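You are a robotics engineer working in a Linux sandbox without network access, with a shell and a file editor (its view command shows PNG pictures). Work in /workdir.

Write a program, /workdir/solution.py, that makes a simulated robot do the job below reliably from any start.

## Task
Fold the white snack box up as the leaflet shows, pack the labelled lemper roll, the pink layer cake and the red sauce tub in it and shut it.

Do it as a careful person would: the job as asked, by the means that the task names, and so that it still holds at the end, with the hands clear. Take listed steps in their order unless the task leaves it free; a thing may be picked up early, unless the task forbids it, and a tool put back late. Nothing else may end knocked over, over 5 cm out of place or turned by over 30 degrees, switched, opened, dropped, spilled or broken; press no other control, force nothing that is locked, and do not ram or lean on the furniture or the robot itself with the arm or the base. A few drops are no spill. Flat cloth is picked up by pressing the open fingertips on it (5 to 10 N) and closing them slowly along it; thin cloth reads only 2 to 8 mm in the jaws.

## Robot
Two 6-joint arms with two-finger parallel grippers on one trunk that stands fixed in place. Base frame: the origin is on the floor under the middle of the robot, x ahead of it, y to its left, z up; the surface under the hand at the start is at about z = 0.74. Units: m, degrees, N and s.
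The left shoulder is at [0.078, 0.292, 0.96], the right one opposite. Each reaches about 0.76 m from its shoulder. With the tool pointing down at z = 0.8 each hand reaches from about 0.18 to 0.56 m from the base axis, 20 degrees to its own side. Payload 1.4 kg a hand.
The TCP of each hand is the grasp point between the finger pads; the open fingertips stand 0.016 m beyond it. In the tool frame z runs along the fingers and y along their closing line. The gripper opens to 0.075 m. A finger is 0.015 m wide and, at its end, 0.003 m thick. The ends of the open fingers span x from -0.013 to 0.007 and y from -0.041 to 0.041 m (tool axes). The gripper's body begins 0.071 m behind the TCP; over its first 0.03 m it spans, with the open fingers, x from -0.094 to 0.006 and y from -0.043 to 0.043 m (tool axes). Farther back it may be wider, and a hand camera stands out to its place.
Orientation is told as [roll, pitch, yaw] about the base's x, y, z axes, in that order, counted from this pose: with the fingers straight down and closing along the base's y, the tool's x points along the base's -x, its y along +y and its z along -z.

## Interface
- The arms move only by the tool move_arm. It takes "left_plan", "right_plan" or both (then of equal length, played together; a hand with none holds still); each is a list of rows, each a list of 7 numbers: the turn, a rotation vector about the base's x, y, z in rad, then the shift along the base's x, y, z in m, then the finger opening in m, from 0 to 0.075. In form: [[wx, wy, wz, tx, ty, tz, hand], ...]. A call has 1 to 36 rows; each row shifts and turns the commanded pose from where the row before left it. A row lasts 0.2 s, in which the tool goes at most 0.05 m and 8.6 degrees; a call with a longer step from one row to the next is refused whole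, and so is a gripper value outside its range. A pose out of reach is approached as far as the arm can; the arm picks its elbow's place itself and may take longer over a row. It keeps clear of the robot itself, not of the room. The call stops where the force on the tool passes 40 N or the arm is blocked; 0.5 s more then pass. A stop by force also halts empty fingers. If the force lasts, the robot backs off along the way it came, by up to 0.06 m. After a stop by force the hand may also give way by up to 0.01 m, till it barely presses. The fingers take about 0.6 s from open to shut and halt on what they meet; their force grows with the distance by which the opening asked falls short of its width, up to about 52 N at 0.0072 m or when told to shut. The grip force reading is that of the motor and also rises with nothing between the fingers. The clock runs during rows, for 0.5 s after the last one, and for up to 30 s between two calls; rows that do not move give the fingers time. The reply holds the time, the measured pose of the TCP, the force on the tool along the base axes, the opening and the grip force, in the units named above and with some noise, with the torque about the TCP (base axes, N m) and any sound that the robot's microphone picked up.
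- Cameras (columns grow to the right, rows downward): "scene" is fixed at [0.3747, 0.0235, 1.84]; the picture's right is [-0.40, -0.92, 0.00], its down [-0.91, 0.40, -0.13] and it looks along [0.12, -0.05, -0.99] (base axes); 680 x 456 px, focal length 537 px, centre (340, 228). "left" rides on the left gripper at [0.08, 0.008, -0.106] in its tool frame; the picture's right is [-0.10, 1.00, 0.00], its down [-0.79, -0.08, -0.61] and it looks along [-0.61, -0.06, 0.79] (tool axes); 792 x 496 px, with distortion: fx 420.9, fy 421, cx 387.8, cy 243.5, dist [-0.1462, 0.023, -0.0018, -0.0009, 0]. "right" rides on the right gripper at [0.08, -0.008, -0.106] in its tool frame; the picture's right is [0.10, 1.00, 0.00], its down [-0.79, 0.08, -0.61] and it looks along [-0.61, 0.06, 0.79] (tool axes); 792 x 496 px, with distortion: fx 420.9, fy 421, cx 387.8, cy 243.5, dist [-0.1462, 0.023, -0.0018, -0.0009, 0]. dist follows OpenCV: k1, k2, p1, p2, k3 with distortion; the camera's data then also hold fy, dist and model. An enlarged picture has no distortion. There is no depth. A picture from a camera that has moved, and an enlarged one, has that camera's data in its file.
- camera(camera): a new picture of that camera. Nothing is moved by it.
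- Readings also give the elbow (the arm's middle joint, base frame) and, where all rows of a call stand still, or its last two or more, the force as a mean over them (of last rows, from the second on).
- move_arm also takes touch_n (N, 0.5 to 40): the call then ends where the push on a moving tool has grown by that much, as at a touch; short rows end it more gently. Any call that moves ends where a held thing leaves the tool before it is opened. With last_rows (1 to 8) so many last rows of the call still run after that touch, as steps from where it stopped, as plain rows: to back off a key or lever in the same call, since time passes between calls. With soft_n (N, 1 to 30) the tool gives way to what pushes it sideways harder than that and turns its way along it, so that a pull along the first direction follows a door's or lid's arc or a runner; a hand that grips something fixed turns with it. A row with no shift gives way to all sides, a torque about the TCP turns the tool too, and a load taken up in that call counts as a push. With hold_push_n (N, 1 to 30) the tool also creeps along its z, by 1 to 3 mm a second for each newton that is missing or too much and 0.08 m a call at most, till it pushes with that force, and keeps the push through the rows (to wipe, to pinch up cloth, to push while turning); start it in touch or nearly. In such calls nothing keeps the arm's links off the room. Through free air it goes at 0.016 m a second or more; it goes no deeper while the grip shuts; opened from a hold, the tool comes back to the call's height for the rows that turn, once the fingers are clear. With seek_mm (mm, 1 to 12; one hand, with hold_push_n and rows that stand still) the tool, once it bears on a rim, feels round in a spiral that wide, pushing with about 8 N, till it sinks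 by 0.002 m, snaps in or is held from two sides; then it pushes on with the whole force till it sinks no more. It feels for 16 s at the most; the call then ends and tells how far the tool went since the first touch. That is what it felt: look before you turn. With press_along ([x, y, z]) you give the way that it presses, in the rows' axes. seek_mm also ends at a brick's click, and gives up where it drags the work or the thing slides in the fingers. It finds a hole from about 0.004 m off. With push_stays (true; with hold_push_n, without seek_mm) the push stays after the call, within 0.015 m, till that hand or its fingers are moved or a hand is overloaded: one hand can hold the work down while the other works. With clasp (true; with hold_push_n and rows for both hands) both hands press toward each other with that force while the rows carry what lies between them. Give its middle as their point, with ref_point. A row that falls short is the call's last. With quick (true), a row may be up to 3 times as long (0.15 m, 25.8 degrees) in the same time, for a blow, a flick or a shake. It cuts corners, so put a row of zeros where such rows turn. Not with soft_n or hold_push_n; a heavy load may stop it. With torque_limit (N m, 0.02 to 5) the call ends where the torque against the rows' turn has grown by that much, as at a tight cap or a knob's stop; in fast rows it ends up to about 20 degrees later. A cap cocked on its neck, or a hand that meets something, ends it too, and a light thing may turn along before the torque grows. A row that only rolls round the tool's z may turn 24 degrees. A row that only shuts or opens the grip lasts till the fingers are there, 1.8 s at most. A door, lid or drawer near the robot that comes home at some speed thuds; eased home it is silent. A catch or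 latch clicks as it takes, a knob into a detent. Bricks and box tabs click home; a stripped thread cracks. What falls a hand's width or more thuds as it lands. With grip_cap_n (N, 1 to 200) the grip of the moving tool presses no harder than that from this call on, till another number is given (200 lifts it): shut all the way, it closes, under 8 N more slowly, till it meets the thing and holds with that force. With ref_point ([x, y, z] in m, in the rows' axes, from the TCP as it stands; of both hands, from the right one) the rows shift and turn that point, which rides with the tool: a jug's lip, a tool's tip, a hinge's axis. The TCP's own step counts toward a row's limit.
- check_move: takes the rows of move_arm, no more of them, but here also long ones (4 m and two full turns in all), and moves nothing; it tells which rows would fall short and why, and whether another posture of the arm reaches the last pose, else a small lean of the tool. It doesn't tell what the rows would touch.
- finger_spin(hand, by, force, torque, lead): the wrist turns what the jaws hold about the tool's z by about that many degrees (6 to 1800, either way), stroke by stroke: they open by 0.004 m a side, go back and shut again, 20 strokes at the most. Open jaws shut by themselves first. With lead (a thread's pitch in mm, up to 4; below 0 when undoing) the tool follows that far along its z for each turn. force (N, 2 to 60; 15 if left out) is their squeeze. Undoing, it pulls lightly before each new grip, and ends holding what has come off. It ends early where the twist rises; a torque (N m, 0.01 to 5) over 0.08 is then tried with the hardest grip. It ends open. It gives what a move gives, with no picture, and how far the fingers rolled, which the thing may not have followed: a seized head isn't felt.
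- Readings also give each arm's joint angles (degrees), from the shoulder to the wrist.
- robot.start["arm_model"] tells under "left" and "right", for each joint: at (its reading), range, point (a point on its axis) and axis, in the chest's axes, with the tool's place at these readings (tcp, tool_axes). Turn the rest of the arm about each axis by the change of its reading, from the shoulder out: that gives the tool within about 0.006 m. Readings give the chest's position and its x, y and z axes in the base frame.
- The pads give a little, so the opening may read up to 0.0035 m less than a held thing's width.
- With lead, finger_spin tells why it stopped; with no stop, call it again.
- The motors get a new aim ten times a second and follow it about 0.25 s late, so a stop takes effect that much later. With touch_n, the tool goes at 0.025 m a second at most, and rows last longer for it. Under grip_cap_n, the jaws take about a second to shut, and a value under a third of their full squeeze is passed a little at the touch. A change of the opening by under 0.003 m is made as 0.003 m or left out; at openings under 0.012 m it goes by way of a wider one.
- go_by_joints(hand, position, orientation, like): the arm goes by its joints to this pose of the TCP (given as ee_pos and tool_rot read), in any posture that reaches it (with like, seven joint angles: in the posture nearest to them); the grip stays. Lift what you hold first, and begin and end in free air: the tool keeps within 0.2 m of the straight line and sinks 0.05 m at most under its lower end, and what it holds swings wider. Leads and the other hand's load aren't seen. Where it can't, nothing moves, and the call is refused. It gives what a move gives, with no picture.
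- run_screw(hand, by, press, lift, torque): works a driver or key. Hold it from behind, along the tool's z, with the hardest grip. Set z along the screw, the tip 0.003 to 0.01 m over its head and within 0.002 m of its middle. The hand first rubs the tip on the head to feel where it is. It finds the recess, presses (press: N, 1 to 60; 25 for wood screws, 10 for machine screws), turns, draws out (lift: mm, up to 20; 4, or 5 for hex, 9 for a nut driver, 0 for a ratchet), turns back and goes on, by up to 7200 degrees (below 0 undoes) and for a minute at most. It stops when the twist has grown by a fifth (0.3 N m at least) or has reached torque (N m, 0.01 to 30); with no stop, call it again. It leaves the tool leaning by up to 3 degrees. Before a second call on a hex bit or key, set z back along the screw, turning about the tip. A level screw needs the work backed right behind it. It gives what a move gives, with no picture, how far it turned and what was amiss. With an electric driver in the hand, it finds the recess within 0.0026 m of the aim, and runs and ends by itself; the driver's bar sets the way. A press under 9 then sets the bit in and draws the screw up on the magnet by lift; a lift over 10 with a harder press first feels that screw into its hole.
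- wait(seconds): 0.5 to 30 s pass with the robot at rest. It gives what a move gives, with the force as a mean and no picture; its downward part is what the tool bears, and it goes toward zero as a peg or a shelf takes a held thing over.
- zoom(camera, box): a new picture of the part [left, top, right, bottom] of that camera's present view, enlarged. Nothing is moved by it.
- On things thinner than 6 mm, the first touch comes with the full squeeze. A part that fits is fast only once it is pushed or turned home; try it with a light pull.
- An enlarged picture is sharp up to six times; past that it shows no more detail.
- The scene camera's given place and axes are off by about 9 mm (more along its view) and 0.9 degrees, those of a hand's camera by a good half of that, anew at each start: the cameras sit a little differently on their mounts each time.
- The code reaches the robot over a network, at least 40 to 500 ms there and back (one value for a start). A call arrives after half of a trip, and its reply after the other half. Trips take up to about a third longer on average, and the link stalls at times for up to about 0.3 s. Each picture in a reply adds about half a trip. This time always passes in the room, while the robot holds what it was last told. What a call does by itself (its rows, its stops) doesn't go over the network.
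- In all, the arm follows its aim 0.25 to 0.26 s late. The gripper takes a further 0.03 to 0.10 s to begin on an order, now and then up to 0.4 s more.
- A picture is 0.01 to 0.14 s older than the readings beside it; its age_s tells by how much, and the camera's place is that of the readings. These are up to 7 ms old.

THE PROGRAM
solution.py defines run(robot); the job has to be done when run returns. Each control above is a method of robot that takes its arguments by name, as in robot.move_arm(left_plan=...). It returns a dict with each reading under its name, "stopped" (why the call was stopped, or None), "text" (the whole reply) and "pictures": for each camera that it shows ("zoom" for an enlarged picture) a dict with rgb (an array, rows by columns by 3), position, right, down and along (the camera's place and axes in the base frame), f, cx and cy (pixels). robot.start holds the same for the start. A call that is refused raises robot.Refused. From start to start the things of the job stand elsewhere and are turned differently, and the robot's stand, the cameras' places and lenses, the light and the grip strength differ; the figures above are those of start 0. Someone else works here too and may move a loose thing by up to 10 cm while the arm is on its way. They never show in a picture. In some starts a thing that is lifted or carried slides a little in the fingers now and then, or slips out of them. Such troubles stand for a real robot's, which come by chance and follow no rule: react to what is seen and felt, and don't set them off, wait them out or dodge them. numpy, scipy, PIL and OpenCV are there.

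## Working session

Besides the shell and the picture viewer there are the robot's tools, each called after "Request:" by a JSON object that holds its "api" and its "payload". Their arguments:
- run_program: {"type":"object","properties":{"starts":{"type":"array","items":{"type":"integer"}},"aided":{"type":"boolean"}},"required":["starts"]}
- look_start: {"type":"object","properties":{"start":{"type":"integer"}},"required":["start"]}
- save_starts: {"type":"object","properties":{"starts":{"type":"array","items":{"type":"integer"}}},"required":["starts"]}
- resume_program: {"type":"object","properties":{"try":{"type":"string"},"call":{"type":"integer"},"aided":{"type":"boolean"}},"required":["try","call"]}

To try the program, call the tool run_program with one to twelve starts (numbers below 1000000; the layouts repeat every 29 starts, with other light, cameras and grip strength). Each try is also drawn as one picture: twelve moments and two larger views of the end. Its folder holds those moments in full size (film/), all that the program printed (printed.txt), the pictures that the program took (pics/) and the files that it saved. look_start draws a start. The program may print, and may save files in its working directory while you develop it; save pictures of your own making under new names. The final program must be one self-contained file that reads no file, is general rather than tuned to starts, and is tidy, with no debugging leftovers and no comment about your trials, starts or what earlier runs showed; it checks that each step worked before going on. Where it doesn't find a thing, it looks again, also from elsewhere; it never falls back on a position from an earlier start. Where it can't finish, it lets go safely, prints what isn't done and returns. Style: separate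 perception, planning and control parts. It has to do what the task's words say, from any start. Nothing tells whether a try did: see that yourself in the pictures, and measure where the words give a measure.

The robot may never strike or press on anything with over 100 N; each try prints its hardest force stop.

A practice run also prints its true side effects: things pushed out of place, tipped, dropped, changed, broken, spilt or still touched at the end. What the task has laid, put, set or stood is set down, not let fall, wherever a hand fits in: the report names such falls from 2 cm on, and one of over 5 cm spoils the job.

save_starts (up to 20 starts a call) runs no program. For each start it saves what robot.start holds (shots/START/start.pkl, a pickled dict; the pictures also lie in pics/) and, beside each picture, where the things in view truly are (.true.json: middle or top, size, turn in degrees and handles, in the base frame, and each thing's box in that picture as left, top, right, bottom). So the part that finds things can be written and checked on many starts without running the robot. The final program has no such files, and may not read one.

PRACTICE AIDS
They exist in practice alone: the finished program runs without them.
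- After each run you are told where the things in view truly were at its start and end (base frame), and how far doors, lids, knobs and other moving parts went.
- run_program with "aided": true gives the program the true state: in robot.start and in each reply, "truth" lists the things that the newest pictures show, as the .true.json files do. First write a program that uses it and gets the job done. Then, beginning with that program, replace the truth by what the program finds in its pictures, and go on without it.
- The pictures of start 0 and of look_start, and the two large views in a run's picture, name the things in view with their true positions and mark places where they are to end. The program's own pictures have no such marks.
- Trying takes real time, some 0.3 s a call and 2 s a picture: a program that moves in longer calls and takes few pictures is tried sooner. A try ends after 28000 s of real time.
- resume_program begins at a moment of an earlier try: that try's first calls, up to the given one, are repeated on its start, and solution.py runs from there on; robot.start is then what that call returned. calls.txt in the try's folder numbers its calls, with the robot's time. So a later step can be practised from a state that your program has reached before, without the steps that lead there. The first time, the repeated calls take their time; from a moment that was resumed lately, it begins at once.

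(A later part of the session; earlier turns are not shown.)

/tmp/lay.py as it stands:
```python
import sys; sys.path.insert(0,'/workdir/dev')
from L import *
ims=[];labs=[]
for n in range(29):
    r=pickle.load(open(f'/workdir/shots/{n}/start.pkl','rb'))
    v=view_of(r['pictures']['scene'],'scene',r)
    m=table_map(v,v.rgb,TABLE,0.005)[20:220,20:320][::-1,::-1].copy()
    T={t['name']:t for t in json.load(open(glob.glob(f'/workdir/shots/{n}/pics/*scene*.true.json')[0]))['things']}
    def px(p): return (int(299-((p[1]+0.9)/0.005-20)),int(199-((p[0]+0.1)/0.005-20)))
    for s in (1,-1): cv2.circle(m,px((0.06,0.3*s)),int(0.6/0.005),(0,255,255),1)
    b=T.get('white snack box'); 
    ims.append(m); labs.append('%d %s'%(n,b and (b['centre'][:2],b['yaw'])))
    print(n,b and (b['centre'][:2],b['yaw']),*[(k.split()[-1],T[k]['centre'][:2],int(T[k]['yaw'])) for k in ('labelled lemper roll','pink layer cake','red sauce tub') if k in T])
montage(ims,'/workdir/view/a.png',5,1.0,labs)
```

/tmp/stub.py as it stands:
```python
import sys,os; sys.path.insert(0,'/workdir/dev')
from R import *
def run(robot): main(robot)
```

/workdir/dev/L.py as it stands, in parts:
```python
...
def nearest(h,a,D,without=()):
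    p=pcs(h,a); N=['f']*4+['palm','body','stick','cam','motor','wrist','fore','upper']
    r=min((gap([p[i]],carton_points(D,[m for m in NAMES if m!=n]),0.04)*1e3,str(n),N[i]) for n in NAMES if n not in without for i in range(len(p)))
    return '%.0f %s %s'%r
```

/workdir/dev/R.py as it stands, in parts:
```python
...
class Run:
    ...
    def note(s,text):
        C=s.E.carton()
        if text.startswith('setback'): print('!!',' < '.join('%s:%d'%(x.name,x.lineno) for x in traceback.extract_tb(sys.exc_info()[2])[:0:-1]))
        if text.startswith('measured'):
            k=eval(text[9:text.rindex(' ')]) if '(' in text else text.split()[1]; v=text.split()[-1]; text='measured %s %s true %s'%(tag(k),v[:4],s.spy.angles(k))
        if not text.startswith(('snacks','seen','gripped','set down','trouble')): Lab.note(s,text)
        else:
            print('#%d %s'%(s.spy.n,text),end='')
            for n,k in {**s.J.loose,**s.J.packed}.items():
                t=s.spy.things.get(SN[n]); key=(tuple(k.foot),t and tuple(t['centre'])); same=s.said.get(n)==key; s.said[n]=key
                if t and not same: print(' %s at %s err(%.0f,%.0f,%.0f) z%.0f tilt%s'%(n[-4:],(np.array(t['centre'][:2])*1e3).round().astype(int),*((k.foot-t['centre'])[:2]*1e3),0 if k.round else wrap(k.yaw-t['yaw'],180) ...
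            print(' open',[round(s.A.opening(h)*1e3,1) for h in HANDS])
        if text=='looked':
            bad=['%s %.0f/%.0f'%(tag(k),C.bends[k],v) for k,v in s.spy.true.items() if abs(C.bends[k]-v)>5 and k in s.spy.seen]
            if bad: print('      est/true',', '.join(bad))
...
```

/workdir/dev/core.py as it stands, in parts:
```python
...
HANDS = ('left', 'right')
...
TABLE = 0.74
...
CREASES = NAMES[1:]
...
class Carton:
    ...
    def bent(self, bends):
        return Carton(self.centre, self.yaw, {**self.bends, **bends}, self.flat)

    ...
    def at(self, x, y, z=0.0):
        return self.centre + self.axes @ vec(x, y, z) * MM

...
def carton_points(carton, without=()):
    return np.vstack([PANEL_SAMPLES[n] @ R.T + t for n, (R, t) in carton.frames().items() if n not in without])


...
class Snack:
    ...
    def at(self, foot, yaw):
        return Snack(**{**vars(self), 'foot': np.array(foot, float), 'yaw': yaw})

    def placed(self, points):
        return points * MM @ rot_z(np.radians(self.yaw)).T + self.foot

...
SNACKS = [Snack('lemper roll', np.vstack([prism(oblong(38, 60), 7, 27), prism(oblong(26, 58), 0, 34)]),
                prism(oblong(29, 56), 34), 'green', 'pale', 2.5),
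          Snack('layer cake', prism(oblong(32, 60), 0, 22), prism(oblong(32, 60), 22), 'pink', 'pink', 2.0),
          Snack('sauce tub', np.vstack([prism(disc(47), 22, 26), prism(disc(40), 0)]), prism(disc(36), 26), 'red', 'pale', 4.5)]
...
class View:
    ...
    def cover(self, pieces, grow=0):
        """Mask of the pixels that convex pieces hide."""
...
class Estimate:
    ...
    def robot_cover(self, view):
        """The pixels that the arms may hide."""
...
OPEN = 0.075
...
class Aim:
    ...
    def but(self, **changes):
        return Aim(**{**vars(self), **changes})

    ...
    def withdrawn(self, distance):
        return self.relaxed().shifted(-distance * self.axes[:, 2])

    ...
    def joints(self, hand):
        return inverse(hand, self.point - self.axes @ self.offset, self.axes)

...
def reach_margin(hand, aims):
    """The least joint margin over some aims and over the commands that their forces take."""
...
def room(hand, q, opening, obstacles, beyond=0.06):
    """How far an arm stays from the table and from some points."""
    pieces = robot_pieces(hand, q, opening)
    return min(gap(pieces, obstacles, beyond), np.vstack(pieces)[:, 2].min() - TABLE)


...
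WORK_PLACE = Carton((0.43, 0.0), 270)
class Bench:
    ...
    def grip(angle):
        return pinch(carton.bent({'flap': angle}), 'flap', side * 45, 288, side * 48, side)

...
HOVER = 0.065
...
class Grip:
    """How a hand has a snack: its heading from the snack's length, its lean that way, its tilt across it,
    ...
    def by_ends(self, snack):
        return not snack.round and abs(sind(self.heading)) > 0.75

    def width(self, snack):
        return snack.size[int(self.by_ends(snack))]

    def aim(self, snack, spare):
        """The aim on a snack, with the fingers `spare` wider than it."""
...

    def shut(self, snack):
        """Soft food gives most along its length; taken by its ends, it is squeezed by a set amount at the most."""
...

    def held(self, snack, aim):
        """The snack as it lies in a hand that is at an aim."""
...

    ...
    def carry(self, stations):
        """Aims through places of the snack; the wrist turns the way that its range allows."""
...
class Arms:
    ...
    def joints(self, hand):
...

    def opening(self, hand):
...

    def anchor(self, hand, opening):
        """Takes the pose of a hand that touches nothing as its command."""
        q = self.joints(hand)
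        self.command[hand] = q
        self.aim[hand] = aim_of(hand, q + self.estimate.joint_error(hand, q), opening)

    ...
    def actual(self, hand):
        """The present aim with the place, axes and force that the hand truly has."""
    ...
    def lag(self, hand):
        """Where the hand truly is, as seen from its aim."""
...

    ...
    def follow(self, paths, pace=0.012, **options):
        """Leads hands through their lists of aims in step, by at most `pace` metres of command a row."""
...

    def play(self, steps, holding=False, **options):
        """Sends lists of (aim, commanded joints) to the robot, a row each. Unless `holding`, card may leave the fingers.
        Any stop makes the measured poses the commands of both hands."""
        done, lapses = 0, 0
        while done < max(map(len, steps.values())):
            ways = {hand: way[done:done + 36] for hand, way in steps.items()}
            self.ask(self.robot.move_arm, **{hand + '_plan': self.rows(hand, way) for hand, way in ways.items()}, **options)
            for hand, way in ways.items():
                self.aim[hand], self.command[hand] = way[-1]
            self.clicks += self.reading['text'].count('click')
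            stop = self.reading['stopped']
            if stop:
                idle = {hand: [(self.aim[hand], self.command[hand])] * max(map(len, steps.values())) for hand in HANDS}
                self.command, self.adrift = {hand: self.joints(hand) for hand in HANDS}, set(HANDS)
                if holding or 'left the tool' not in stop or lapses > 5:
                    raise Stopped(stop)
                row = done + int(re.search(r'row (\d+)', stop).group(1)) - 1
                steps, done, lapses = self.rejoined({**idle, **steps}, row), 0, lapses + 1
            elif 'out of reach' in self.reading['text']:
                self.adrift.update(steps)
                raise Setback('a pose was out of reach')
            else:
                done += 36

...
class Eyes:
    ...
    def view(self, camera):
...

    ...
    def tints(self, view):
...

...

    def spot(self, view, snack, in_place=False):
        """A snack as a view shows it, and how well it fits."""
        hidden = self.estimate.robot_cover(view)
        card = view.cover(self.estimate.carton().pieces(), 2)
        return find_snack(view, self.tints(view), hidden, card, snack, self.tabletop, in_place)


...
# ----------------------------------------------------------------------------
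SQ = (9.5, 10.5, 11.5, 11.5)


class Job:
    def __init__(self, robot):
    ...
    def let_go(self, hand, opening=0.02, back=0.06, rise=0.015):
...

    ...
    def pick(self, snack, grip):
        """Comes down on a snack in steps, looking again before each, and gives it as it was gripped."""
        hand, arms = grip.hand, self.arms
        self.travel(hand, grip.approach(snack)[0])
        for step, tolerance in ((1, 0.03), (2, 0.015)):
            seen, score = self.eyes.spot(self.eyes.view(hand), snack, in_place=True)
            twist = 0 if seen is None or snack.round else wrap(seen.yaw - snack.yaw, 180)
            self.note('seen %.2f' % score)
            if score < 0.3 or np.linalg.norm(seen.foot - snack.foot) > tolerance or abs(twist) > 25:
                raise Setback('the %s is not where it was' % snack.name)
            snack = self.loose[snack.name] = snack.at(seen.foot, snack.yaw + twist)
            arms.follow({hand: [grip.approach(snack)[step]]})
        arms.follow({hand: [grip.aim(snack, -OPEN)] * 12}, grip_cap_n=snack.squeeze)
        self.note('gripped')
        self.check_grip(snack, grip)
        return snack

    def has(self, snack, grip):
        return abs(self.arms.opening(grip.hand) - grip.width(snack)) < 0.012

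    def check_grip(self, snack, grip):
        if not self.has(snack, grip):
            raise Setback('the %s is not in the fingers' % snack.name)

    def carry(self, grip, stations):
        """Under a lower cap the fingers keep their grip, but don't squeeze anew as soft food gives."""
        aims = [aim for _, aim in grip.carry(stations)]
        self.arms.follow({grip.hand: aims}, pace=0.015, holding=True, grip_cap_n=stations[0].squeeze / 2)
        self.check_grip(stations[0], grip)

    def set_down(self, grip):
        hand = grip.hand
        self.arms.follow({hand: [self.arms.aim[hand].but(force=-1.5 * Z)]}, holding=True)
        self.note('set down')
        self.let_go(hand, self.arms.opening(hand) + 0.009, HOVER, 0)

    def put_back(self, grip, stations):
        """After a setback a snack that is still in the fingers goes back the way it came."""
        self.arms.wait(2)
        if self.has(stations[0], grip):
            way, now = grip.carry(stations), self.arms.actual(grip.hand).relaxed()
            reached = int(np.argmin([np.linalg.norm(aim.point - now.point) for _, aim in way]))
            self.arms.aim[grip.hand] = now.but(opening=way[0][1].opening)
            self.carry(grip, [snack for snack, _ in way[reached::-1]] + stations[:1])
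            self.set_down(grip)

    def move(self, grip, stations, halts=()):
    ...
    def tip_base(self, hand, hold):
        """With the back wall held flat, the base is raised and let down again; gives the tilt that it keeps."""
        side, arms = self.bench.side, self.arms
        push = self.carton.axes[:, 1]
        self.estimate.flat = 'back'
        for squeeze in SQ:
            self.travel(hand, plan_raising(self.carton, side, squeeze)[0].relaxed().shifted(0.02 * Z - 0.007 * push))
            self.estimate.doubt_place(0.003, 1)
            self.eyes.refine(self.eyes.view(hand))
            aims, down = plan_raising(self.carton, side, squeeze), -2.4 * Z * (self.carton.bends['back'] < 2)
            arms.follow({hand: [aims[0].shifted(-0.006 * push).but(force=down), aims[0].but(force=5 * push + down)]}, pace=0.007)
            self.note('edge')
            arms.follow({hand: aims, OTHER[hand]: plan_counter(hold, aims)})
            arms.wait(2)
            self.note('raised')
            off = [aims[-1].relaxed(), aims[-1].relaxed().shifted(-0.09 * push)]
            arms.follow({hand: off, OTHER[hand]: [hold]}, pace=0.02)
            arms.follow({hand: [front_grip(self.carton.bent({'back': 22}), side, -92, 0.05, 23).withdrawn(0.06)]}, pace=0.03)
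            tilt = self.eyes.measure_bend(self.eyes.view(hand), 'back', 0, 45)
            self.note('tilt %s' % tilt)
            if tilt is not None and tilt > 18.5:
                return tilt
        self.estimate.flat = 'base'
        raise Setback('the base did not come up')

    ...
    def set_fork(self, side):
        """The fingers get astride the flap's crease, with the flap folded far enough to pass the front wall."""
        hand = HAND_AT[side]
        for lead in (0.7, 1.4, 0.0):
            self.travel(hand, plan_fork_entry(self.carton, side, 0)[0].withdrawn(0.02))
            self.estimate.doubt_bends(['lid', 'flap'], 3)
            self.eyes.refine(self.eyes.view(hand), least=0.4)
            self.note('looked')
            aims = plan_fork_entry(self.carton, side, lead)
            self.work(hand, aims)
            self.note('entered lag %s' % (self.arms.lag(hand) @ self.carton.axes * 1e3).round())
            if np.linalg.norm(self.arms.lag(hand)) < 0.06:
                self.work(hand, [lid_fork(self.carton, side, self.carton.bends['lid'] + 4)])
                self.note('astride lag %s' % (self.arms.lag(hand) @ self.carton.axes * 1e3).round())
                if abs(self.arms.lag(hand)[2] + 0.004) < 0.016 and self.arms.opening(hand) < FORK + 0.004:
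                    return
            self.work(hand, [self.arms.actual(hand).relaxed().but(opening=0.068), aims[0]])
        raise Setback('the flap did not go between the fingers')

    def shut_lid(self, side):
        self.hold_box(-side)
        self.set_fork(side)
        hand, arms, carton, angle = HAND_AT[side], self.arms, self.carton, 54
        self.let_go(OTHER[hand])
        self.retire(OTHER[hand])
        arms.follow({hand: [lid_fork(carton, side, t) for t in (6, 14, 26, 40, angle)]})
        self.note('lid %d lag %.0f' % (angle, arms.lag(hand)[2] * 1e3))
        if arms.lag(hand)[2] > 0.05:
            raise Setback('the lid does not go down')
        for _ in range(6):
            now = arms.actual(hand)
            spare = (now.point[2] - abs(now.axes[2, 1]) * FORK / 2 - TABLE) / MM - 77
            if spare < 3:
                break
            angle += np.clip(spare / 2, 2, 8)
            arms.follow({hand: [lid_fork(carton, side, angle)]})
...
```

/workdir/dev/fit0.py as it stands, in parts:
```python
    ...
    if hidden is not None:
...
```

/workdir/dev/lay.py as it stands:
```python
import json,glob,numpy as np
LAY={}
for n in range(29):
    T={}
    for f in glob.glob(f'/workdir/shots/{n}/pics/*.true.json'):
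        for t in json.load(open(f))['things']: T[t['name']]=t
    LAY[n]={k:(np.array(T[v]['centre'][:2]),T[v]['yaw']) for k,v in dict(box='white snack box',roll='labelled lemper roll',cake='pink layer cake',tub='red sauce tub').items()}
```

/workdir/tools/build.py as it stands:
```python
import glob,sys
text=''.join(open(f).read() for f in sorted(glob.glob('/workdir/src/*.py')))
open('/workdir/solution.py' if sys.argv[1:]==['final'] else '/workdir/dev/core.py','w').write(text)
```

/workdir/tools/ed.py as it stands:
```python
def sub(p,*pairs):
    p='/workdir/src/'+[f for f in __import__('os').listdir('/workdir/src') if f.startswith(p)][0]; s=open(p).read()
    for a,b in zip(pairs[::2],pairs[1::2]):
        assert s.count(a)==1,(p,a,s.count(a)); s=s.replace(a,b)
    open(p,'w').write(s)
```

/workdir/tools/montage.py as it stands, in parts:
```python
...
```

```bash
cd /workdir && cat > /tmp/slots2.py <<'E'
import sys; sys.path.insert(0,'/workdir/dev')
from L import *
F=WORK_PLACE.bent({**{c:90 for c in CREASES if c not in('lid','flap',('wing',1),('wing',-1))},'front':88,'back':89})
obs=carton_points(F,('base',)); obs=obs[obs[:,2]>TABLE+0.008]
def score(snack,hand,x,y,hd,lean,tilt=0):
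    g=Grip(hand,90,lean,tilt); r=[];m=[]
    for back,z,sp in ((20,82,-.005),(14,61,-.005),(8,40,-.005),(0,3,0.007)):
        a=g.aim(snack.at(F.at(x,y-back,z),F.yaw+hd-90),sp); q=a.joints(hand)
        if q is None: return -99,-99,''
        r.append(room(hand,q,a.opening,obs)*1e3); m.append(reach_margin(hand,[a]))
    for d in (0.02,0.04,0.065):
        b=a.withdrawn(d); r.append(room(hand,b.joints(hand),b.opening,obs)*1e3)
    return min(r),min(m),nearest(hand,a,F,('base',))
for hand in HANDS:
  for k,ys in ((0,(18,22,26)),(1,(-25,-21,-17))):
    for y in ys:
        print(hand,k,y,' '.join('l%d:%s'%(l,'/'.join('%.0f'%score(SNACKS[k],hand,-24,y,hd,l)[0] for hd in (-8,0,8))) for l in ((29,33,37,41) if k==0 else (18,21,24,27,30))))
for y,l,k in((22,37,0),(-21,21,1),(-21,24,1)): print(score(SNACKS[k],'left',-24,y,2,l))
E
python3 /tmp/slots2.py
```

```text
left 0 18 l29:1/2/1 l33:5/9/5 l37:4/9/9 l41:3/9/9
left 0 22 l29:-1/-1/-1 l33:2/8/2 l37:4/9/8 l41:3/9/9
left 0 26 l29:-5/-4/-5 l33:-0/4/-0 l37:4/9/5 l41:3/9/9
left 1 -25 l18:3/8/4 l21:1/7/1 l24:-2/4/-2 l27:-4/1/-4 l30:-7/-2/-7
left 1 -21 l18:4/5/6 l21:4/10/4 l24:2/8/1 l27:-2/4/-1 l30:-4/1/-4
left 1 -17 l18:1/2/2 l21:8/10/7 l24:4/9/5 l27:2/8/2 l30:-1/4/-1
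right 0 18 l29:1/2/1 l33:5/9/5 l37:4/9/9 l41:3/9/9
right 0 22 l29:-1/-0/-1 l33:2/8/2 l37:4/9/8 l41:3/9/9
right 0 26 l29:-5/-3/-5 l33:-0/4/-0 l37:4/9/5 l41:3/9/9
right 1 -25 l18:3/10/4 l21:1/7/1 l24:-2/4/-2 l27:-4/1/-4 l30:-7/-2/-7
right 1 -21 l18:7/7/6 l21:4/10/4 l24:2/8/1 l27:-2/4/-1 l30:-4/1/-4
right 1 -17 l18:4/3/3 l21:8/10/7 l24:4/9/5 l27:2/8/2 l30:-1/4/-1
(np.float64(8.898210757557369), np.float64(62.92602118501411), '7 lid f')
(np.float64(8.893110730902931), np.float64(49.634590290792985), '9 front f')
(np.float64(5.766263544865757), np.float64(53.21219641653061), '6 front f')
```

```bash
cd /workdir && cat > /tmp/e2.py <<'E'
import sys; sys.path.insert(0,'/workdir/tools')
from ed import sub
sub('d',"((-24, 22, 4, 37, 0), (-24, 19, 4, 33, 0))","((-24, 24, 2, 38, 0), (-24, 22, 1, 34, 0))",
"((-24, -21, 0, 21, 0), (-24, -21, 0, 16, 0))","((-24, -20, 0, 21, 0), (-24, -19, 0, 25, 0))")
E
python3 /tmp/e2.py && (python3 tools/plans.py > /tmp/plans_new.txt 2>&1 & SEED=2 python3 tools/plans.py > /tmp/plans_s2.txt 2>&1; wait); sed 's/| slide.*| pack/| pack/; s/ crowd0//g; s/side.*back [0-9]* //' /tmp/plans_new.txt; echo; sed 's/| slide.*| pack/| pack/; s/ crowd0//g; s/side.*back [0-9]* //' /tmp/plans_s2.txt
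```

```text
0 | 0:l h90 l0 t0 z12 | 1:l h90 l15 t0 z12 | 2:r h120 l15 t0 z12 | pack l38 l21 r31 1/0/0s
1 | 0:l h270 l15 t0 z12 | 1:l h270 l15 t0 z12 | 2:r h30 l15 t0 z12 | pack l38 l21 r31 1/1/0s
2 | 0:l h90 l15 t-12 z12 | 1:l h270 l15 t0 z12 | pack l38 l21 r31 1/1/0s
3 | 0:l h90 l15 t0 z12 | 1:l h90 l-30 t12 z12 | pack l38 l21 r31 1/2/0s
4 | 0:l h90 l15 t0 z12 | 1:l h78 l28 t-12 z12 | pack l38 l21 r31 1/1/0s
5 | 0:l h90 l-30 t0 z45 | 1:l h90 l-30 t0 z45 | pack l38 l21 r31 1/1/0s
6 | 0:l h90 l15 t0 z12 | 1:l h270 l15 t0 z12 | pack l38 l21 r31 1/1/0s
7 | 0:l h90 l15 t0 z12 | 1:l h90 l28 t0 z12 | pack l38 l21 r31 7/2/0s
8 | 0:l h90 l15 t0 z12 | 1:l h90 l15 t0 z30 | pack l38 l21 r31 1/3/0s
9 | 0:l h90 l28 t0 z12 | 1:l h270 l15 t0 z12 | pack l38 l21 r31 1/1/0s
10 | 0:l h270 l-30 t0 z12 | 1:l h90 l15 t0 z12 | 2:r h120 l15 t0 z12 | pack l38 l21 r31 1/2/0s
11 | 0:l h258 l46 t-12 z12 | 1:l h90 l15 t0 z12 | pack l38 l21 r31 1/2/0s
12 | 0:l h270 l15 t0 z12 | 1:l h90 l28 t0 z12 | pack l38 l21 r31 1/1/0s
13 | 0:l h270 l28 t0 z12 | 1:l h270 l15 t0 z12 | pack l38 l21 r31 1/1/0s
14 | 0:l h90 l0 t0 z12 | 1:l h270 l15 t0 z30 | 2:r h0 l15 t0 z12 | pack l38 l21 r31 1/1/0s
15 | 0:l h270 l15 t0 z12 | 1:l h90 l15 t0 z12 | pack l38 l21 r31 1/2/0s
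16 | 0:l h90 l15 t0 z12 | 1:l h270 l15 t0 z12 | 2:r h0 l15 t0 z12 | pack l38 l21 r31 1/1/0s
17 | 0:l h180 l46 t0 z12 | 1:l h90 l15 t0 z12 | pack l38 l21 r31 1/1/0s
18 | 0:l h78 l38 t-12 z12 | 1:l h90 l15 t0 z30 | pack l38 l21 r31 5/2/0s
19 | 0:l h270 l15 t0 z12 | 1:l h270 l15 t0 z12 | 2:r h60 l15 t0 z12 | pack l38 l21 r31 1/1/0s
20 | 0:l h90 l15 t0 z12 | 1:l h270 l15 t0 z12 | pack l38 l21 r31 1/1/0s
21 | 0:l h270 l15 t0 z12 | 1:l h270 l15 t0 z12 | pack l38 l21 r31 1/2/0s
22 | 0:l h90 l15 t0 z12 | 1:l h90 l15 t0 z12 | pack l38 l21 r31 1/1/0s
23 | 0:l h90 l15 t0 z12 | 1:l h90 l28 t0 z12 | 2:r h0 l15 t0 z12 | pack l38 l21 r31 1/3/0s
24 | 0:l h270 l15 t0 z12 | 1:l h270 l46 t12 z12 | pack l38 l21 r31 1/2/0s
25 | 0:l h270 l15 t0 z12 | 2:r h0 l15 t0 z12 | pack l38 l21 r31 1/1/0s
26 | 0:l h90 l15 t0 z12 | 1:l h90 l15 t12 z12 | pack l38 l21 r31 1/2/0s
27 | 0:l h270 l15 t0 z12 | 1:l h90 l15 t0 z12 | pack l38 l21 r31 1/1/0s
28 | 0:l h90 l15 t0 z12 | 1:l h90 l15 t0 z12 | 2:r h0 l15 t0 z12 | pack l38 l21 r31 1/0/0s

0 | 0:l h90 l0 t0 z12 | 1:l h90 l15 t0 z12 | pack l38 l21 r31 1/0/0s
1 | 0:l h270 l15 t0 z12 | 1:l h270 l15 t0 z12 | 2:r h30 l15 t0 z30 | pack l38 l21 r31 1/1/0s
2 | 0:l h0 l46 t0 z12 | 1:l h270 l-15 t0 z12 | pack l38 l21 r31 1/1/0s
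3 | 0:l h90 l15 t0 z12 | 1:l h90 l0 t0 z12 | pack l38 l21 r31 1/2/0s
4 | 0:l h90 l15 t0 z12 | 1:l h90 l28 t0 z12 | pack l38 l21 r31 1/1/0s
5 | 0:l h90 l-15 t0 z45 | 1:l h90 l-15 t0 z45 | pack l38 l21 r31 1/1/0s
6 | 0:l h90 l15 t0 z12 | 1:l h270 l15 t0 z12 | pack l38 l21 r31 1/1/0s
7 | 0:l h90 l15 t0 z12 | 1:l h90 l38 t0 z45 | 2:r h0 l15 t0 z12 | pack l38 l21 r31 1/2/0s
8 | 0:l h90 l15 t0 z12 | 1:l h90 l15 t0 z12 | pack l38 l21 r31 1/3/0s
9 | 0:l h90 l15 t0 z12 | 1:l h270 l15 t0 z12 | 2:r h0 l15 t0 z30 | pack l38 l21 r31 1/2/0s
10 | 0:l h270 l-30 t0 z12 | 1:l h90 l15 t0 z12 | 2:r h300 l15 t0 z30 | pack l38 l21 r31 2/2/0s
11 | 0:l h258 l46 t-12 z12 | 1:l h90 l15 t0 z12 | pack l38 l21 r31 1/2/0s
12 | 0:l h270 l15 t0 z12 | 1:NONE at [ 0.208 -0.002] 73 grips 0 | pack l38 aside NONE r31 2/1/1s
13 | 0:l h270 l28 t0 z12 | 1:l h270 l0 t0 z12 | pack l38 l21 r31 1/1/0s
14 | 0:l h90 l15 t0 z45 | 1:l h270 l15 t0 z45 | 2:r h0 l15 t0 z12 | pack l38 l21 r31 1/1/0s
15 | 0:l h270 l15 t0 z12 | 1:l h90 l15 t0 z12 | pack l38 l21 r31 1/2/0s
16 | 1:l h270 l15 t0 z30 | 2:r h0 l15 t0 z12 | pack l38 l21 r31 1/1/0s
17 | 0:r h270 l38 t-12 z30 | 1:r h90 l15 t0 z45 | 2:r h0 l15 t0 z30 | pack r38 r21 r31 1/1/0s
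18 | 0:l h0 l46 t0 z12 | 1:l h90 l15 t0 z30 | pack l38 l21 r31 1/2/0s
19 | 0:l h270 l15 t0 z30 | 1:l h270 l15 t0 z12 | 2:r h60 l15 t0 z12 | pack l38 l21 r31 1/1/0s
20 | 1:l h270 l15 t0 z30 | pack l38 l21 r31 1/1/0s
21 | 0:l h270 l15 t0 z12 | 1:l h90 l15 t0 z12 | 2:r h0 l15 t0 z30 | pack l38 l21 r31 1/2/0s
22 | 0:l h90 l15 t0 z12 | 1:l h90 l15 t0 z12 | pack l38 l21 r31 1/1/0s
23 | 0:l h90 l15 t0 z12 | 1:l h90 l15 t0 z12 | pack l38 l21 r31 1/3/0s
24 | 0:l h270 l15 t0 z12 | 1:NONE at [ 0.714 -0.002] -47 grips 0 | 2:r h60 l15 t0 z30 | pack l38 aside NONE r31 1/2/0s
25 | 0:l h270 l15 t0 z12 | 1:l h270 l0 t0 z12 | 2:r h30 l15 t0 z30 | pack l38 l21 r31 1/1/0s
26 | 0:l h90 l15 t0 z12 | 1:l h90 l15 t0 z12 | 2:r h60 l15 t0 z12 | pack l38 l21 r31 1/2/0s
27 | 0:l h270 l15 t0 z12 | 1:l h90 l15 t0 z12 | 2:r h90 l28 t0 z30 | pack l38 l21 r31 1/1/0s
28 | 0:l h90 l15 t0 z12 | 1:l h90 l15 t0 z30 | pack l38 l21 r31 1/0/0s
```

```bash
cd /workdir && cat > /tmp/e3.py <<'E'
import sys; sys.path.insert(0,'/workdir/tools')
from ed import sub
sub('e',
'''    def play(self, steps, holding=False, **options):
        """Sends lists of (aim, commanded joints) to the robot, a row each. Unless `holding`, card may leave the fingers.
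        Any stop makes the measured poses the commands of both hands."""''',
'''    def play(self, steps, in_order=lambda: True, **options):
        """Sends lists of (aim, commanded joints) to the robot, a row each. Where something leaves the fingers, they go
        on if all is still `in_order`. Any stop makes the measured poses the commands of both hands."""''',
"if holding or 'left the tool' not in stop or lapses > 5:","if 'left the tool' not in stop or lapses > 5 or not in_order():",
'''    def anchor(self''','''    def grip_force(self, hand):
        return self.reading[hand + '_grip_force']

    def anchor(self''')
sub('f',
'''    def spot(self''','''    def colour_share(self, view, snack):
        """The share of a snack's outline that a view shows in the snack's own colour."""
        inside = view.cover([snack.placed(snack.body)]) & ~self.estimate.robot_cover(view)
        return self.tints(view)[snack.colour][inside].sum() / (inside.sum() + 1)

    def spot(self''')
sub('g',
"[grip.aim(snack, -OPEN)] * 12","[grip.shut(snack)] * 10",
'''    def has(self, snack, grip):
        return abs(self.arms.opening(grip.hand) - grip.width(snack)) < 0.012
''','''    def has(self, snack, grip):
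        """The fingers are as wide as the snack, and they feel it or the hand's camera sees it between them."""
        hand, arms = grip.hand, self.arms
        self.note('has force %.1f share %.2f' % (arms.grip_force(hand), self.eyes.colour_share(self.eyes.view(hand), grip.held(snack, arms.actual(hand)))))
        return abs(arms.opening(hand) - grip.width(snack)) < 0.012 and (
            arms.grip_force(hand) > 0.8 or self.eyes.colour_share(self.eyes.view(hand), grip.held(snack, arms.actual(hand))) > 0.15)
''',
'''        """Under a lower cap the fingers keep their grip, but don't squeeze anew as soft food gives."""
        aims = [aim for _, aim in grip.carry(stations)]
        self.arms.follow({grip.hand: aims}, pace=0.015, holding=True, grip_cap_n=stations[0].squeeze / 2)
        self.check_grip(stations[0], grip)
''','''        """Fingers that are told to shut keep their grip under a lower cap, but don't squeeze anew as soft food gives."""
        snack = stations[0]
        self.arms.follow({grip.hand: [aim for _, aim in grip.carry(stations)]}, pace=0.015, in_order=lambda: self.has(snack, grip),
                         grip_cap_n=snack.squeeze * (1 if grip.by_ends(snack) else 0.5))
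        self.check_grip(snack, grip)
''',
'''    def set_down(self, grip):
        hand = grip.hand
        self.arms.follow({hand: [self.arms.aim[hand].but(force=-1.5 * Z)]}, holding=True)
        self.note('set down')
        self.let_go(hand, self.arms.opening(hand) + 0.009, HOVER, 0)
''','''    def set_down(self, snack, grip):
        hand = grip.hand
        self.arms.follow({hand: [self.arms.aim[hand].but(force=-1.5 * Z)]})
        self.note('set down')
        self.let_go(hand, grip.width(snack) + 0.007, HOVER, 0)
''',
"stations[:1])\n            self.set_down(grip)","stations[:1])\n            self.set_down(stations[0], grip)",
"raise\n        self.set_down(grip)","raise\n        self.set_down(stations[0], grip)",
"SQ = (9.5, 10.5, 11.5, 11.5)\n\n\n","",
"for squeeze in SQ:","for squeeze in (9.5, 10.5, 11.5, 11.5):",
"np.linalg.norm(self.arms.lag(hand)) < 0.06","np.linalg.norm(self.arms.lag(hand)) < 0.04",
"arms.lag(hand)[2] > 0.05:","arms.lag(hand)[2] > 0.015:",
)
E
python3 /tmp/e3.py && python3 tools/build.py && sed -i "s/'set down','trouble'))/'set down','trouble','has force'))/" dev/R.py && cp /tmp/stub.py solution.py && grep -n "holding=" src/*.py; cat tools/brief.py; sed -n 1,60p dev/H.py | cut -c1-220
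```

```text
"""brief.py RUN: setbacks, notes and results of a batch"""
import sys,glob,re
for f in sorted(glob.glob('/workdir/runs/%s_*/log.txt'%sys.argv[1])):
    print('=====',f.split('/')[-2]); step=''
    for l in open(f):
        l=re.sub(r'\[\d+[slr] [\d.]+ w\d+\]','',l.rstrip())
        if l.startswith('=='): step=l[3:5]
        if 'NOTE' in l and re.search(r'heard: (click|thud)(, click)*\.?$|left the tool|arrived',l) and 'thud' not in l: continue
        if re.search(r'!!|setback|NOTE|END|trouble'+''.join('|'+a for a in sys.argv[2:]),l): print(step,l[:230])
"""harness for experiments on the simulator"""
import pickle,sys,time
from core import *
import core
from PIL import Image
np.set_printoptions(precision=1,suppress=True,linewidth=200)
exec(open('/workdir/dev/fit0.py').read())
SHORT={'front wall':'front','back wall':'back','lid':'lid','tuck flap':'flap'}
for w,s in (('right',1),('left',-1)):
    for a,b in (('front ear',)*2,('back ear',)*2,('outer wall','outer'),('wall top','rim'),('inner wall','inner'),('lid wing','wing')): SHORT[w+' '+a]=(b,s)
def tag(k): return k if isinstance(k,str) else ''.join(w[0] for w in k[0].split())+'+-'[k[1]<0]
class Spy:
    def __init__(s,robot,n=0,start=None,true=None,box=None):
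        s.r=robot; s.n=n; s.start=robot.start if start is None else start; s.true=true or {}; s.box=box; s.things={}; s.Refused=robot.Refused; s.log=[]; s.take(robot.start)
    def take(s,r):
        s.seen=set()
        for t in r.get('truth',()):
            if 'now' in t: s.true[SHORT[t['name'][16:]]]=t['now']; s.seen.add(SHORT[t['name'][16:]])
            elif t['name']=='white snack box': s.box=t
            else: s.things[t['name']]=t
    def __getattr__(s,name):
        def call(**k):
            s.n+=1; r=getattr(s.r,name)(**k); s.take(r)
            if 'left_ee_pos' in r:
                s.time=r['time_s']
                for l in r['text'].split('\n'):
                    if not l.startswith(('left_','right_','chest','time','stops so far','left joints','right joints')): print('  NOTE',s.n,l[:200])
            return r
        return call
    def angles(s,*keys): return ' '.join('%s=%.1f%s'%(tag(k),s.true[k],'' if k in s.seen else '?') for k in (keys or CREASES) if k in s.true and (keys or abs(s.true[k])>0.7))
    def place(s): return 'box %s yaw %s tilt %s'%((np.array(s.box['centre'])*1e3).round().astype(int),s.box['yaw'],s.box['tilt']) if s.box else ''
class Lab:
    def __init__(s,robot,mark=None):
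        if mark:
            m=pickle.load(open(f'/workdir/marks/{mark}.pkl','rb')); s.spy=Spy(robot,m['n'],m['start'],m['true'],m['box']); s.E=m['E']; vars(s.E).setdefault('flat','base'); s.extra=m['extra']
            s.J=Job(s.spy); s.A=s.J.arms; s.I=s.J.eyes; s.J.estimate=s.A.estimate=s.I.estimate=s.E; vars(s.A).update(m['A']); vars(s.J).update(m.get('J',{}))
        else:
            s.spy=Spy(robot); s.J=Job(s.spy); s.E=s.J.estimate; s.A=s.J.arms; s.I=s.J.eyes; s.extra={}
        s.k=0; s.keys=(); s.last={}; s.J.note=s.note
    def mark(s,name):
        pickle.dump(dict(n=s.spy.n,start=s.spy.start,true=s.spy.true,box=s.spy.box,E=s.E,extra=s.extra,J={k:v for k,v in vars(s.J).items() if k not in('robot','estimate','arms','eyes','note')},A={k:v for k,v in vars(s.A)
    def show(s,text='',*keys,hands=HANDS):
        C=s.E.carton(); out=''
        for h in hands:
            a=s.A.actual(h); out+=' %s %s F%s'%(h[0],C.local(a.point),a.force@C.axes)
        print('#%d %s%s | %s'%(s.spy.n,text,out,s.spy.angles(*keys)))
    def note(s,text):
        ch=[k for k in CREASES if k in s.spy.true and abs(s.spy.true[k]-s.last.get(k,0))>0.6]; s.last.update({k:s.spy.true[k] for k in ch}); C=s.E.carton(); out=''
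        for h in HANDS:
            a=s.A.actual(h); p=C.local(a.point)
            if np.abs(p).max()<260: out+=' %s(%d,%d,%d)F(%.0f,%.0f,%.0f)o%.0f'%(h[0],*p.round(),*(a.force@C.axes),s.A.opening(h)*1e3)
        b=s.spy.box; e='' if not b else ' box d(%.0f,%.0f,%.0f)%s'%(*C.local(np.array(b['centre']))[:2],wrap(b['yaw']-C.yaw),' tilt%d'%b['tilt'] if b['tilt'] else '')
        print('#%d %s%s%s | %s'%(s.spy.n,text,out,e,s.spy.angles(*ch) if ch else ''))
    def cheat(s,spread=0.7):
        for k,v in s.spy.true.items(): s.E.expect_bend(k,v,spread)
    def keep(s,view,fit=None):
        s.k+=1; Image.fromarray(draw_fit(view,fit,s.E.robot_cover(view))).save('fit%02d.png'%s.k)
    def report(s):
        C=s.E.carton(); print('   est',(C.centre[:2]*1e3),round(C.yaw,1),s.spy.place(),'|',' '.join('%s=%.1f'%(tag(k),v) for k,v in C.bends.items() if abs(v)>0.7))
    def expect(s,C):
```

Request:
{"api": "run_program", "payload": {"starts": [113,114,115,104,169,121,98,105,148,97,94,89], "aided": true}}

```text
start 113: the program ran to its end; ended at 600 s after 297 calls; force stops 1, the hardest at 40 N; side effects: none; picture: runs/103_start113/film.png
truly, at the start (base frame, m): white snack box middle [0.392, -0.144, 0.741], turned -100.0 degrees; labelled lemper roll middle [0.442, 0.226, 0.757], turned 92.0 degrees; white snack box inside top [0.396, -0.144, 0.743], turned -100.0 degrees; pink layer cake middle [0.619, 0.158, 0.751], turned 97.0 degrees; red sauce tub middle [0.482, -0.462, 0.753], turned 95.0 degrees; white snack box front wall middle [0.299, -0.128, 0.741], turned to 0.0 degrees (shut 90.0, open 0.0); white snack box right outer wall middle [0.37, -0.273, 0.741], turned to 0.0 degrees (shut 90.0, open 0.0); white snack box right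 front ear middle [0.28, -0.249, 0.741], turned to -0.0 degrees (shut 90.0, open 0.0); white snack box right wall top middle [0.364, -0.308, 0.741], turned to 0.0 degrees (shut 90.0, open 0.0); white snack box back wall middle [0.485, -0.16, 0.741], turned to -0.0 degrees (shut 90.0, open 0.0); white snack box right back ear middle [0.463, -0.28, 0.741], turned to 0.0 degrees (shut 90.0, open 0.0); white snack box right inner wall middle [0.358, -0.343, 0.741], turned to 0.0 degrees (shut 90.0, open 0.0); white snack box left front ear middle [0.321, -0.007, 0.741], turned to -0.0 degrees (shut 90.0, open 0.0); white snack box left outer wall middle [0.414, -0.015, 0.741], turned to 0.0 degrees (shut 90.0, open 0.0); white snack box left back ear middle [0.504, -0.039, 0.741], turned to 0.0 degrees (shut 90.0, open 0.0); white snack box left wall top middle [0.42, 0.021, 0.741], turned to 0.0 degrees (shut 90.0, open 0.0)
truly, at the end (base frame, m): white snack box middle [0.435, -0.01, 0.755], turned -91.0 degrees; labelled lemper roll middle [0.374, 0.28, 0.757], turned -125.0 degrees; white snack box inside top [0.44, -0.01, 0.756], turned -91.0 degrees; pink layer cake middle [0.603, 0.321, 0.751], turned -180.0 degrees; red sauce tub middle [0.482, -0.462, 0.753], turned 95.0 degrees; white snack box right inner wall middle [0.433, -0.212, 0.755], turned to 0.0 degrees (shut 90.0, open 0.0); white snack box right front ear middle [0.372, -0.132, 0.8], turned to -0.1 degrees (shut 90.0, open 0.0); white snack box left inner wall middle [0.438, 0.192, 0.756], turned to 0.0 degrees (shut 90.0, open 0.0); white snack box right wall top middle [0.433, -0.177, 0.755], turned to -0.0 degrees (shut 90.0, open 0.0); white snack box left front ear middle [0.375, 0.113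, 0.799], turned to 0.0 degrees (shut 90.0, open 0.0); white snack box left wall top middle [0.438, 0.157, 0.756], turned to -0.0 degrees (shut 90.0, open 0.0); white snack box right outer wall middle [0.434, -0.141, 0.755], turned to 0.0 degrees (shut 90.0, open 0.0); white snack box left outer wall middle [0.437, 0.121, 0.755], turned to 0.5 degrees (shut 90.0, open 0.0); white snack box right back ear middle [0.525, -0.134, 0.747], turned to 0.1 degrees (shut 90.0, open 0.0); white snack box front wall middle [0.373, -0.009, 0.801], turned to 73.6 degrees (shut 90.0, open 0.0); white snack box left back ear middle [0.528, 0.111, 0.746], turned to -0.7 degrees (shut 90.0, open 0.0)
truly, parts that move: white snack box front wall turns from 90 (shut) to 0 (open) degrees: 0 at the start, 0 to 125.7 on the way, 73.6 at the end; white snack box right outer wall turns from 90 (shut) to 0 (open) degrees: 0 at the start, 0 to 2.1 on the way, 0 at the end; white snack box right front ear turns from 90 (shut) to 0 (open) degrees: -0 at the start, -0.1 to -0 on the way, -0.1 at the end; white snack box right wall top turns from 90 (shut) to 0 (open) degrees: 0 at the start, 0 to 0 on the way, -0 at the end; white snack box back wall turns from 90 (shut) to 0 (open) degrees: -0 at the start, -0 to 58.8 on the way, 21.2 at the end; white snack box right back ear turns from 90 (shut) to 0 (open) degrees: 0 at the start, 0 to 0.2 on the way, 0.1 at the end; white snack box right inner wall turns from 90 (shut) to 0 (open) degrees: 0 at the start, 0 to 0 on the way, 0 at the end; white snack box left front ear turns from 90 (shut) to 0 (open) degrees: -0 at the start, -0 to -0 on the way, 0 at the end
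FAILED in 3 fold a back ear in at call 295: Setback('the box is not where it was') | setbacks 9 | lid=-1.4? flap=0.0?

start 114: the program ran to its end; ended at 740 s after 382 calls; force stops 0; side effects: none; picture: runs/103_start114/film.png
truly, at the start (base frame, m): white snack box middle [0.463, -0.175, 0.741], turned -132.0 degrees; labelled lemper roll middle [0.467, 0.205, 0.757], turned 39.0 degrees; white snack box inside top [0.465, -0.177, 0.743], turned -132.0 degrees; pink layer cake middle [0.49, 0.307, 0.751], turned 168.0 degrees; red sauce tub middle [0.527, -0.486, 0.753], turned 107.0 degrees; white snack box right front ear middle [0.312, -0.204, 0.741], turned to -0.0 degrees (shut 90.0, open 0.0); white snack box right outer wall middle [0.375, -0.272, 0.741], turned to 0.0 degrees (shut 90.0, open 0.0); white snack box right wall top middle [0.351, -0.299, 0.741], turned to 0.0 degrees (shut 90.0, open 0.0); white snack box right inner wall middle [0.328, -0.325, 0.741], turned to 0.0 degrees (shut 90.0, open 0.0); white snack box front wall middle [0.393, -0.112, 0.741], turned to 0.0 degrees (shut 90.0, open 0.0); white snack box right back ear middle [0.45, -0.328, 0.741], turned to 0.0 degrees (shut 90.0, open 0.0); white snack box back wall middle [0.533, -0.237, 0.741], turned to -0.0 degrees (shut 90.0, open 0.0); white snack box left front ear middle [0.475, -0.022, 0.741], turned to -0.0 degrees (shut 90.0, open 0.0); white snack box left outer wall middle [0.55, -0.077, 0.741], turned to 0.0 degrees (shut 90.0, open 0.0); white snack box right lid wing middle [0.528, -0.382, 0.741], turned to 0.0 degrees (shut 90.0, open 0.0); white snack box lid middle [0.601, -0.299, 0.741], turned to -0.0 degrees (shut 90.0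, open 0.0)
truly, at the end (base frame, m): white snack box middle [0.425, 0.005, 0.741], turned -87.0 degrees; white snack box right wall top middle [0.43, -0.09, 0.807], turned to 88.1 degrees (shut 90.0, open 0.0); white snack box right front ear middle [0.395, -0.091, 0.773], turned to 89.5 degrees (shut 90.0, open 0.0); white snack box left wall top middle [0.42, 0.1, 0.807], turned to 89.7 degrees (shut 90.0, open 0.0); white snack box left front ear middle [0.386, 0.099, 0.773], turned to 89.5 degrees (shut 90.0, open 0.0); white snack box right outer wall middle [0.43, -0.093, 0.774], turned to 89.6 degrees (shut 90.0, open 0.0); white snack box left outer wall middle [0.42, 0.104, 0.774], turned to 89.6 degrees (shut 90.0, open 0.0); white snack box right inner wall middle [0.43, -0.086, 0.775], turned to 91.3 degrees (shut 90.0, open 0.0); white snack box right lid wing middle [0.43, -0.082, 0.78], turned to 89.1 degrees (shut 90.0, open 0.0); white snack box left inner wall middle [0.42, 0.097, 0.775], turned to 89.6 degrees (shut 90.0, open 0.0); white snack box left lid wing middle [0.421, 0.092, 0.78], turned to 90.5 degrees (shut 90.0, open 0.0); white snack box front wall middle [0.363, 0.002, 0.774], turned to 89.2 degrees (shut 90.0, open 0.0); white snack box tuck flap middle [0.366, 0.002, 0.773], turned to 88.6 degrees (shut 90.0, open 0.0); white snack box lid middle [0.425, 0.005, 0.804], turned to 91.0 degrees (shut 90.0, open 0.0)
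truly, parts that move: white snack box right front ear turns from 90 (shut) to 0 (open) degrees: -0 at the start, -0 to 91.8 on the way, 89.5 at the end; white snack box right outer wall turns from 90 (shut) to 0 (open) degrees: 0 at the start, 0 to 90.3 on the way, 89.6 at the end; white snack box right wall top turns from 90 (shut) to 0 (open) degrees: 0 at the start, -0.1 to 90.4 on the way, 88.1 at the end; white snack box right inner wall turns from 90 (shut) to 0 (open) degrees: 0 at the start, 0 to 114.7 on the way, 91.3 at the end; white snack box front wall turns from 90 (shut) to 0 (open) degrees: 0 at the start, -3.2 to 117.1 on the way, 89.2 at the end; white snack box right back ear turns from 90 (shut) to 0 (open) degrees: 0 at the start, -1.1 to 118 on the way, 89.6 at the end; white snack box back wall turns from 90 (shut) to 0 (open) degrees: -0 at the start, -0 to 138.7 on the way, 91.2 at the end; white snack box left front ear turns from 90 (shut) to 0 (open) degrees: -0 at the start, -0 to 91.8 on the way, 89.5 at the end
ok | setbacks 2 | lid=91.0 flap=88.6

start 115: the program ran to its end; ended at 1069 s after 499 calls; force stops 0; side effects: none; picture: runs/103_start115/film.png
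truly, at the start (base frame, m): white snack box middle [0.458, -0.008, 0.741], turned 179.0 degrees; labelled lemper roll middle [0.538, 0.311, 0.757], turned -80.0 degrees; white snack box inside top [0.458, -0.012, 0.743], turned 179.0 degrees; pink layer cake middle [0.326, 0.187, 0.751], turned 53.0 degrees; red sauce tub middle [0.518, -0.384, 0.753], turned -85.0 degrees; white snack box right back ear middle [0.334, -0.097, 0.741], turned to 0.0 degrees (shut 90.0, open 0.0); white snack box right lid wing middle [0.343, -0.192, 0.741], turned to 0.0 degrees (shut 90.0, open 0.0); white snack box right outer wall middle [0.327, -0.005, 0.741], turned to 0.0 degrees (shut 90.0, open 0.0); white snack box right wall top middle [0.292, -0.004, 0.741], turned to 0.0 degrees (shut 90.0, open 0.0); white snack box right front ear middle [0.338, 0.088, 0.741], turned to -0.0 degrees (shut 90.0, open 0.0); white snack box right inner wall middle [0.256, -0.003, 0.741], turned to 0.0 degrees (shut 90.0, open 0.0); white snack box back wall middle [0.456, -0.102, 0.741], turned to -0.0 degrees (shut 90.0, open 0.0); white snack box lid middle [0.454, -0.194, 0.741], turned to -0.0 degrees (shut 90.0, open 0.0); white snack box front wall middle [0.461, 0.086, 0.741], turned to 0.0 degrees (shut 90.0, open 0.0); white snack box tuck flap middle [0.452, -0.283, 0.741], turned to -0.0 degrees (shut 90.0, open 0.0); white snack box left lid wing middle [0.565, -0.197, 0.741], turned to 0.0 degrees (shut 90.0, open 0.0)
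truly, at the end (base frame, m): white snack box middle [0.426, -0.001, 0.741], turned -88.0 degrees; white snack box left wall top middle [0.422, 0.094, 0.807], turned to 87.2 degrees (shut 90.0, open 0.0); white snack box left outer wall middle [0.422, 0.097, 0.774], turned to 89.6 degrees (shut 90.0, open 0.0); white snack box right wall top middle [0.429, -0.096, 0.807], turned to 88.2 degrees (shut 90.0, open 0.0); white snack box left inner wall middle [0.422, 0.09, 0.775], turned to 92.1 degrees (shut 90.0, open 0.0); white snack box left lid wing middle [0.423, 0.085, 0.78], turned to 92.2 degrees (shut 90.0, open 0.0); white snack box right outer wall middle [0.429, -0.099, 0.774], turned to 89.6 degrees (shut 90.0, open 0.0); white snack box right inner wall middle [0.429, -0.092, 0.775], turned to 91.1 degrees (shut 90.0, open 0.0); white snack box right lid wing middle [0.429, -0.087, 0.78], turned to 92.1 degrees (shut 90.0, open 0.0); white snack box front wall middle [0.364, -0.003, 0.774], turned to 89.2 degrees (shut 90.0, open 0.0); white snack box tuck flap middle [0.367, -0.003, 0.773], turned to 88.6 degrees (shut 90.0, open 0.0)
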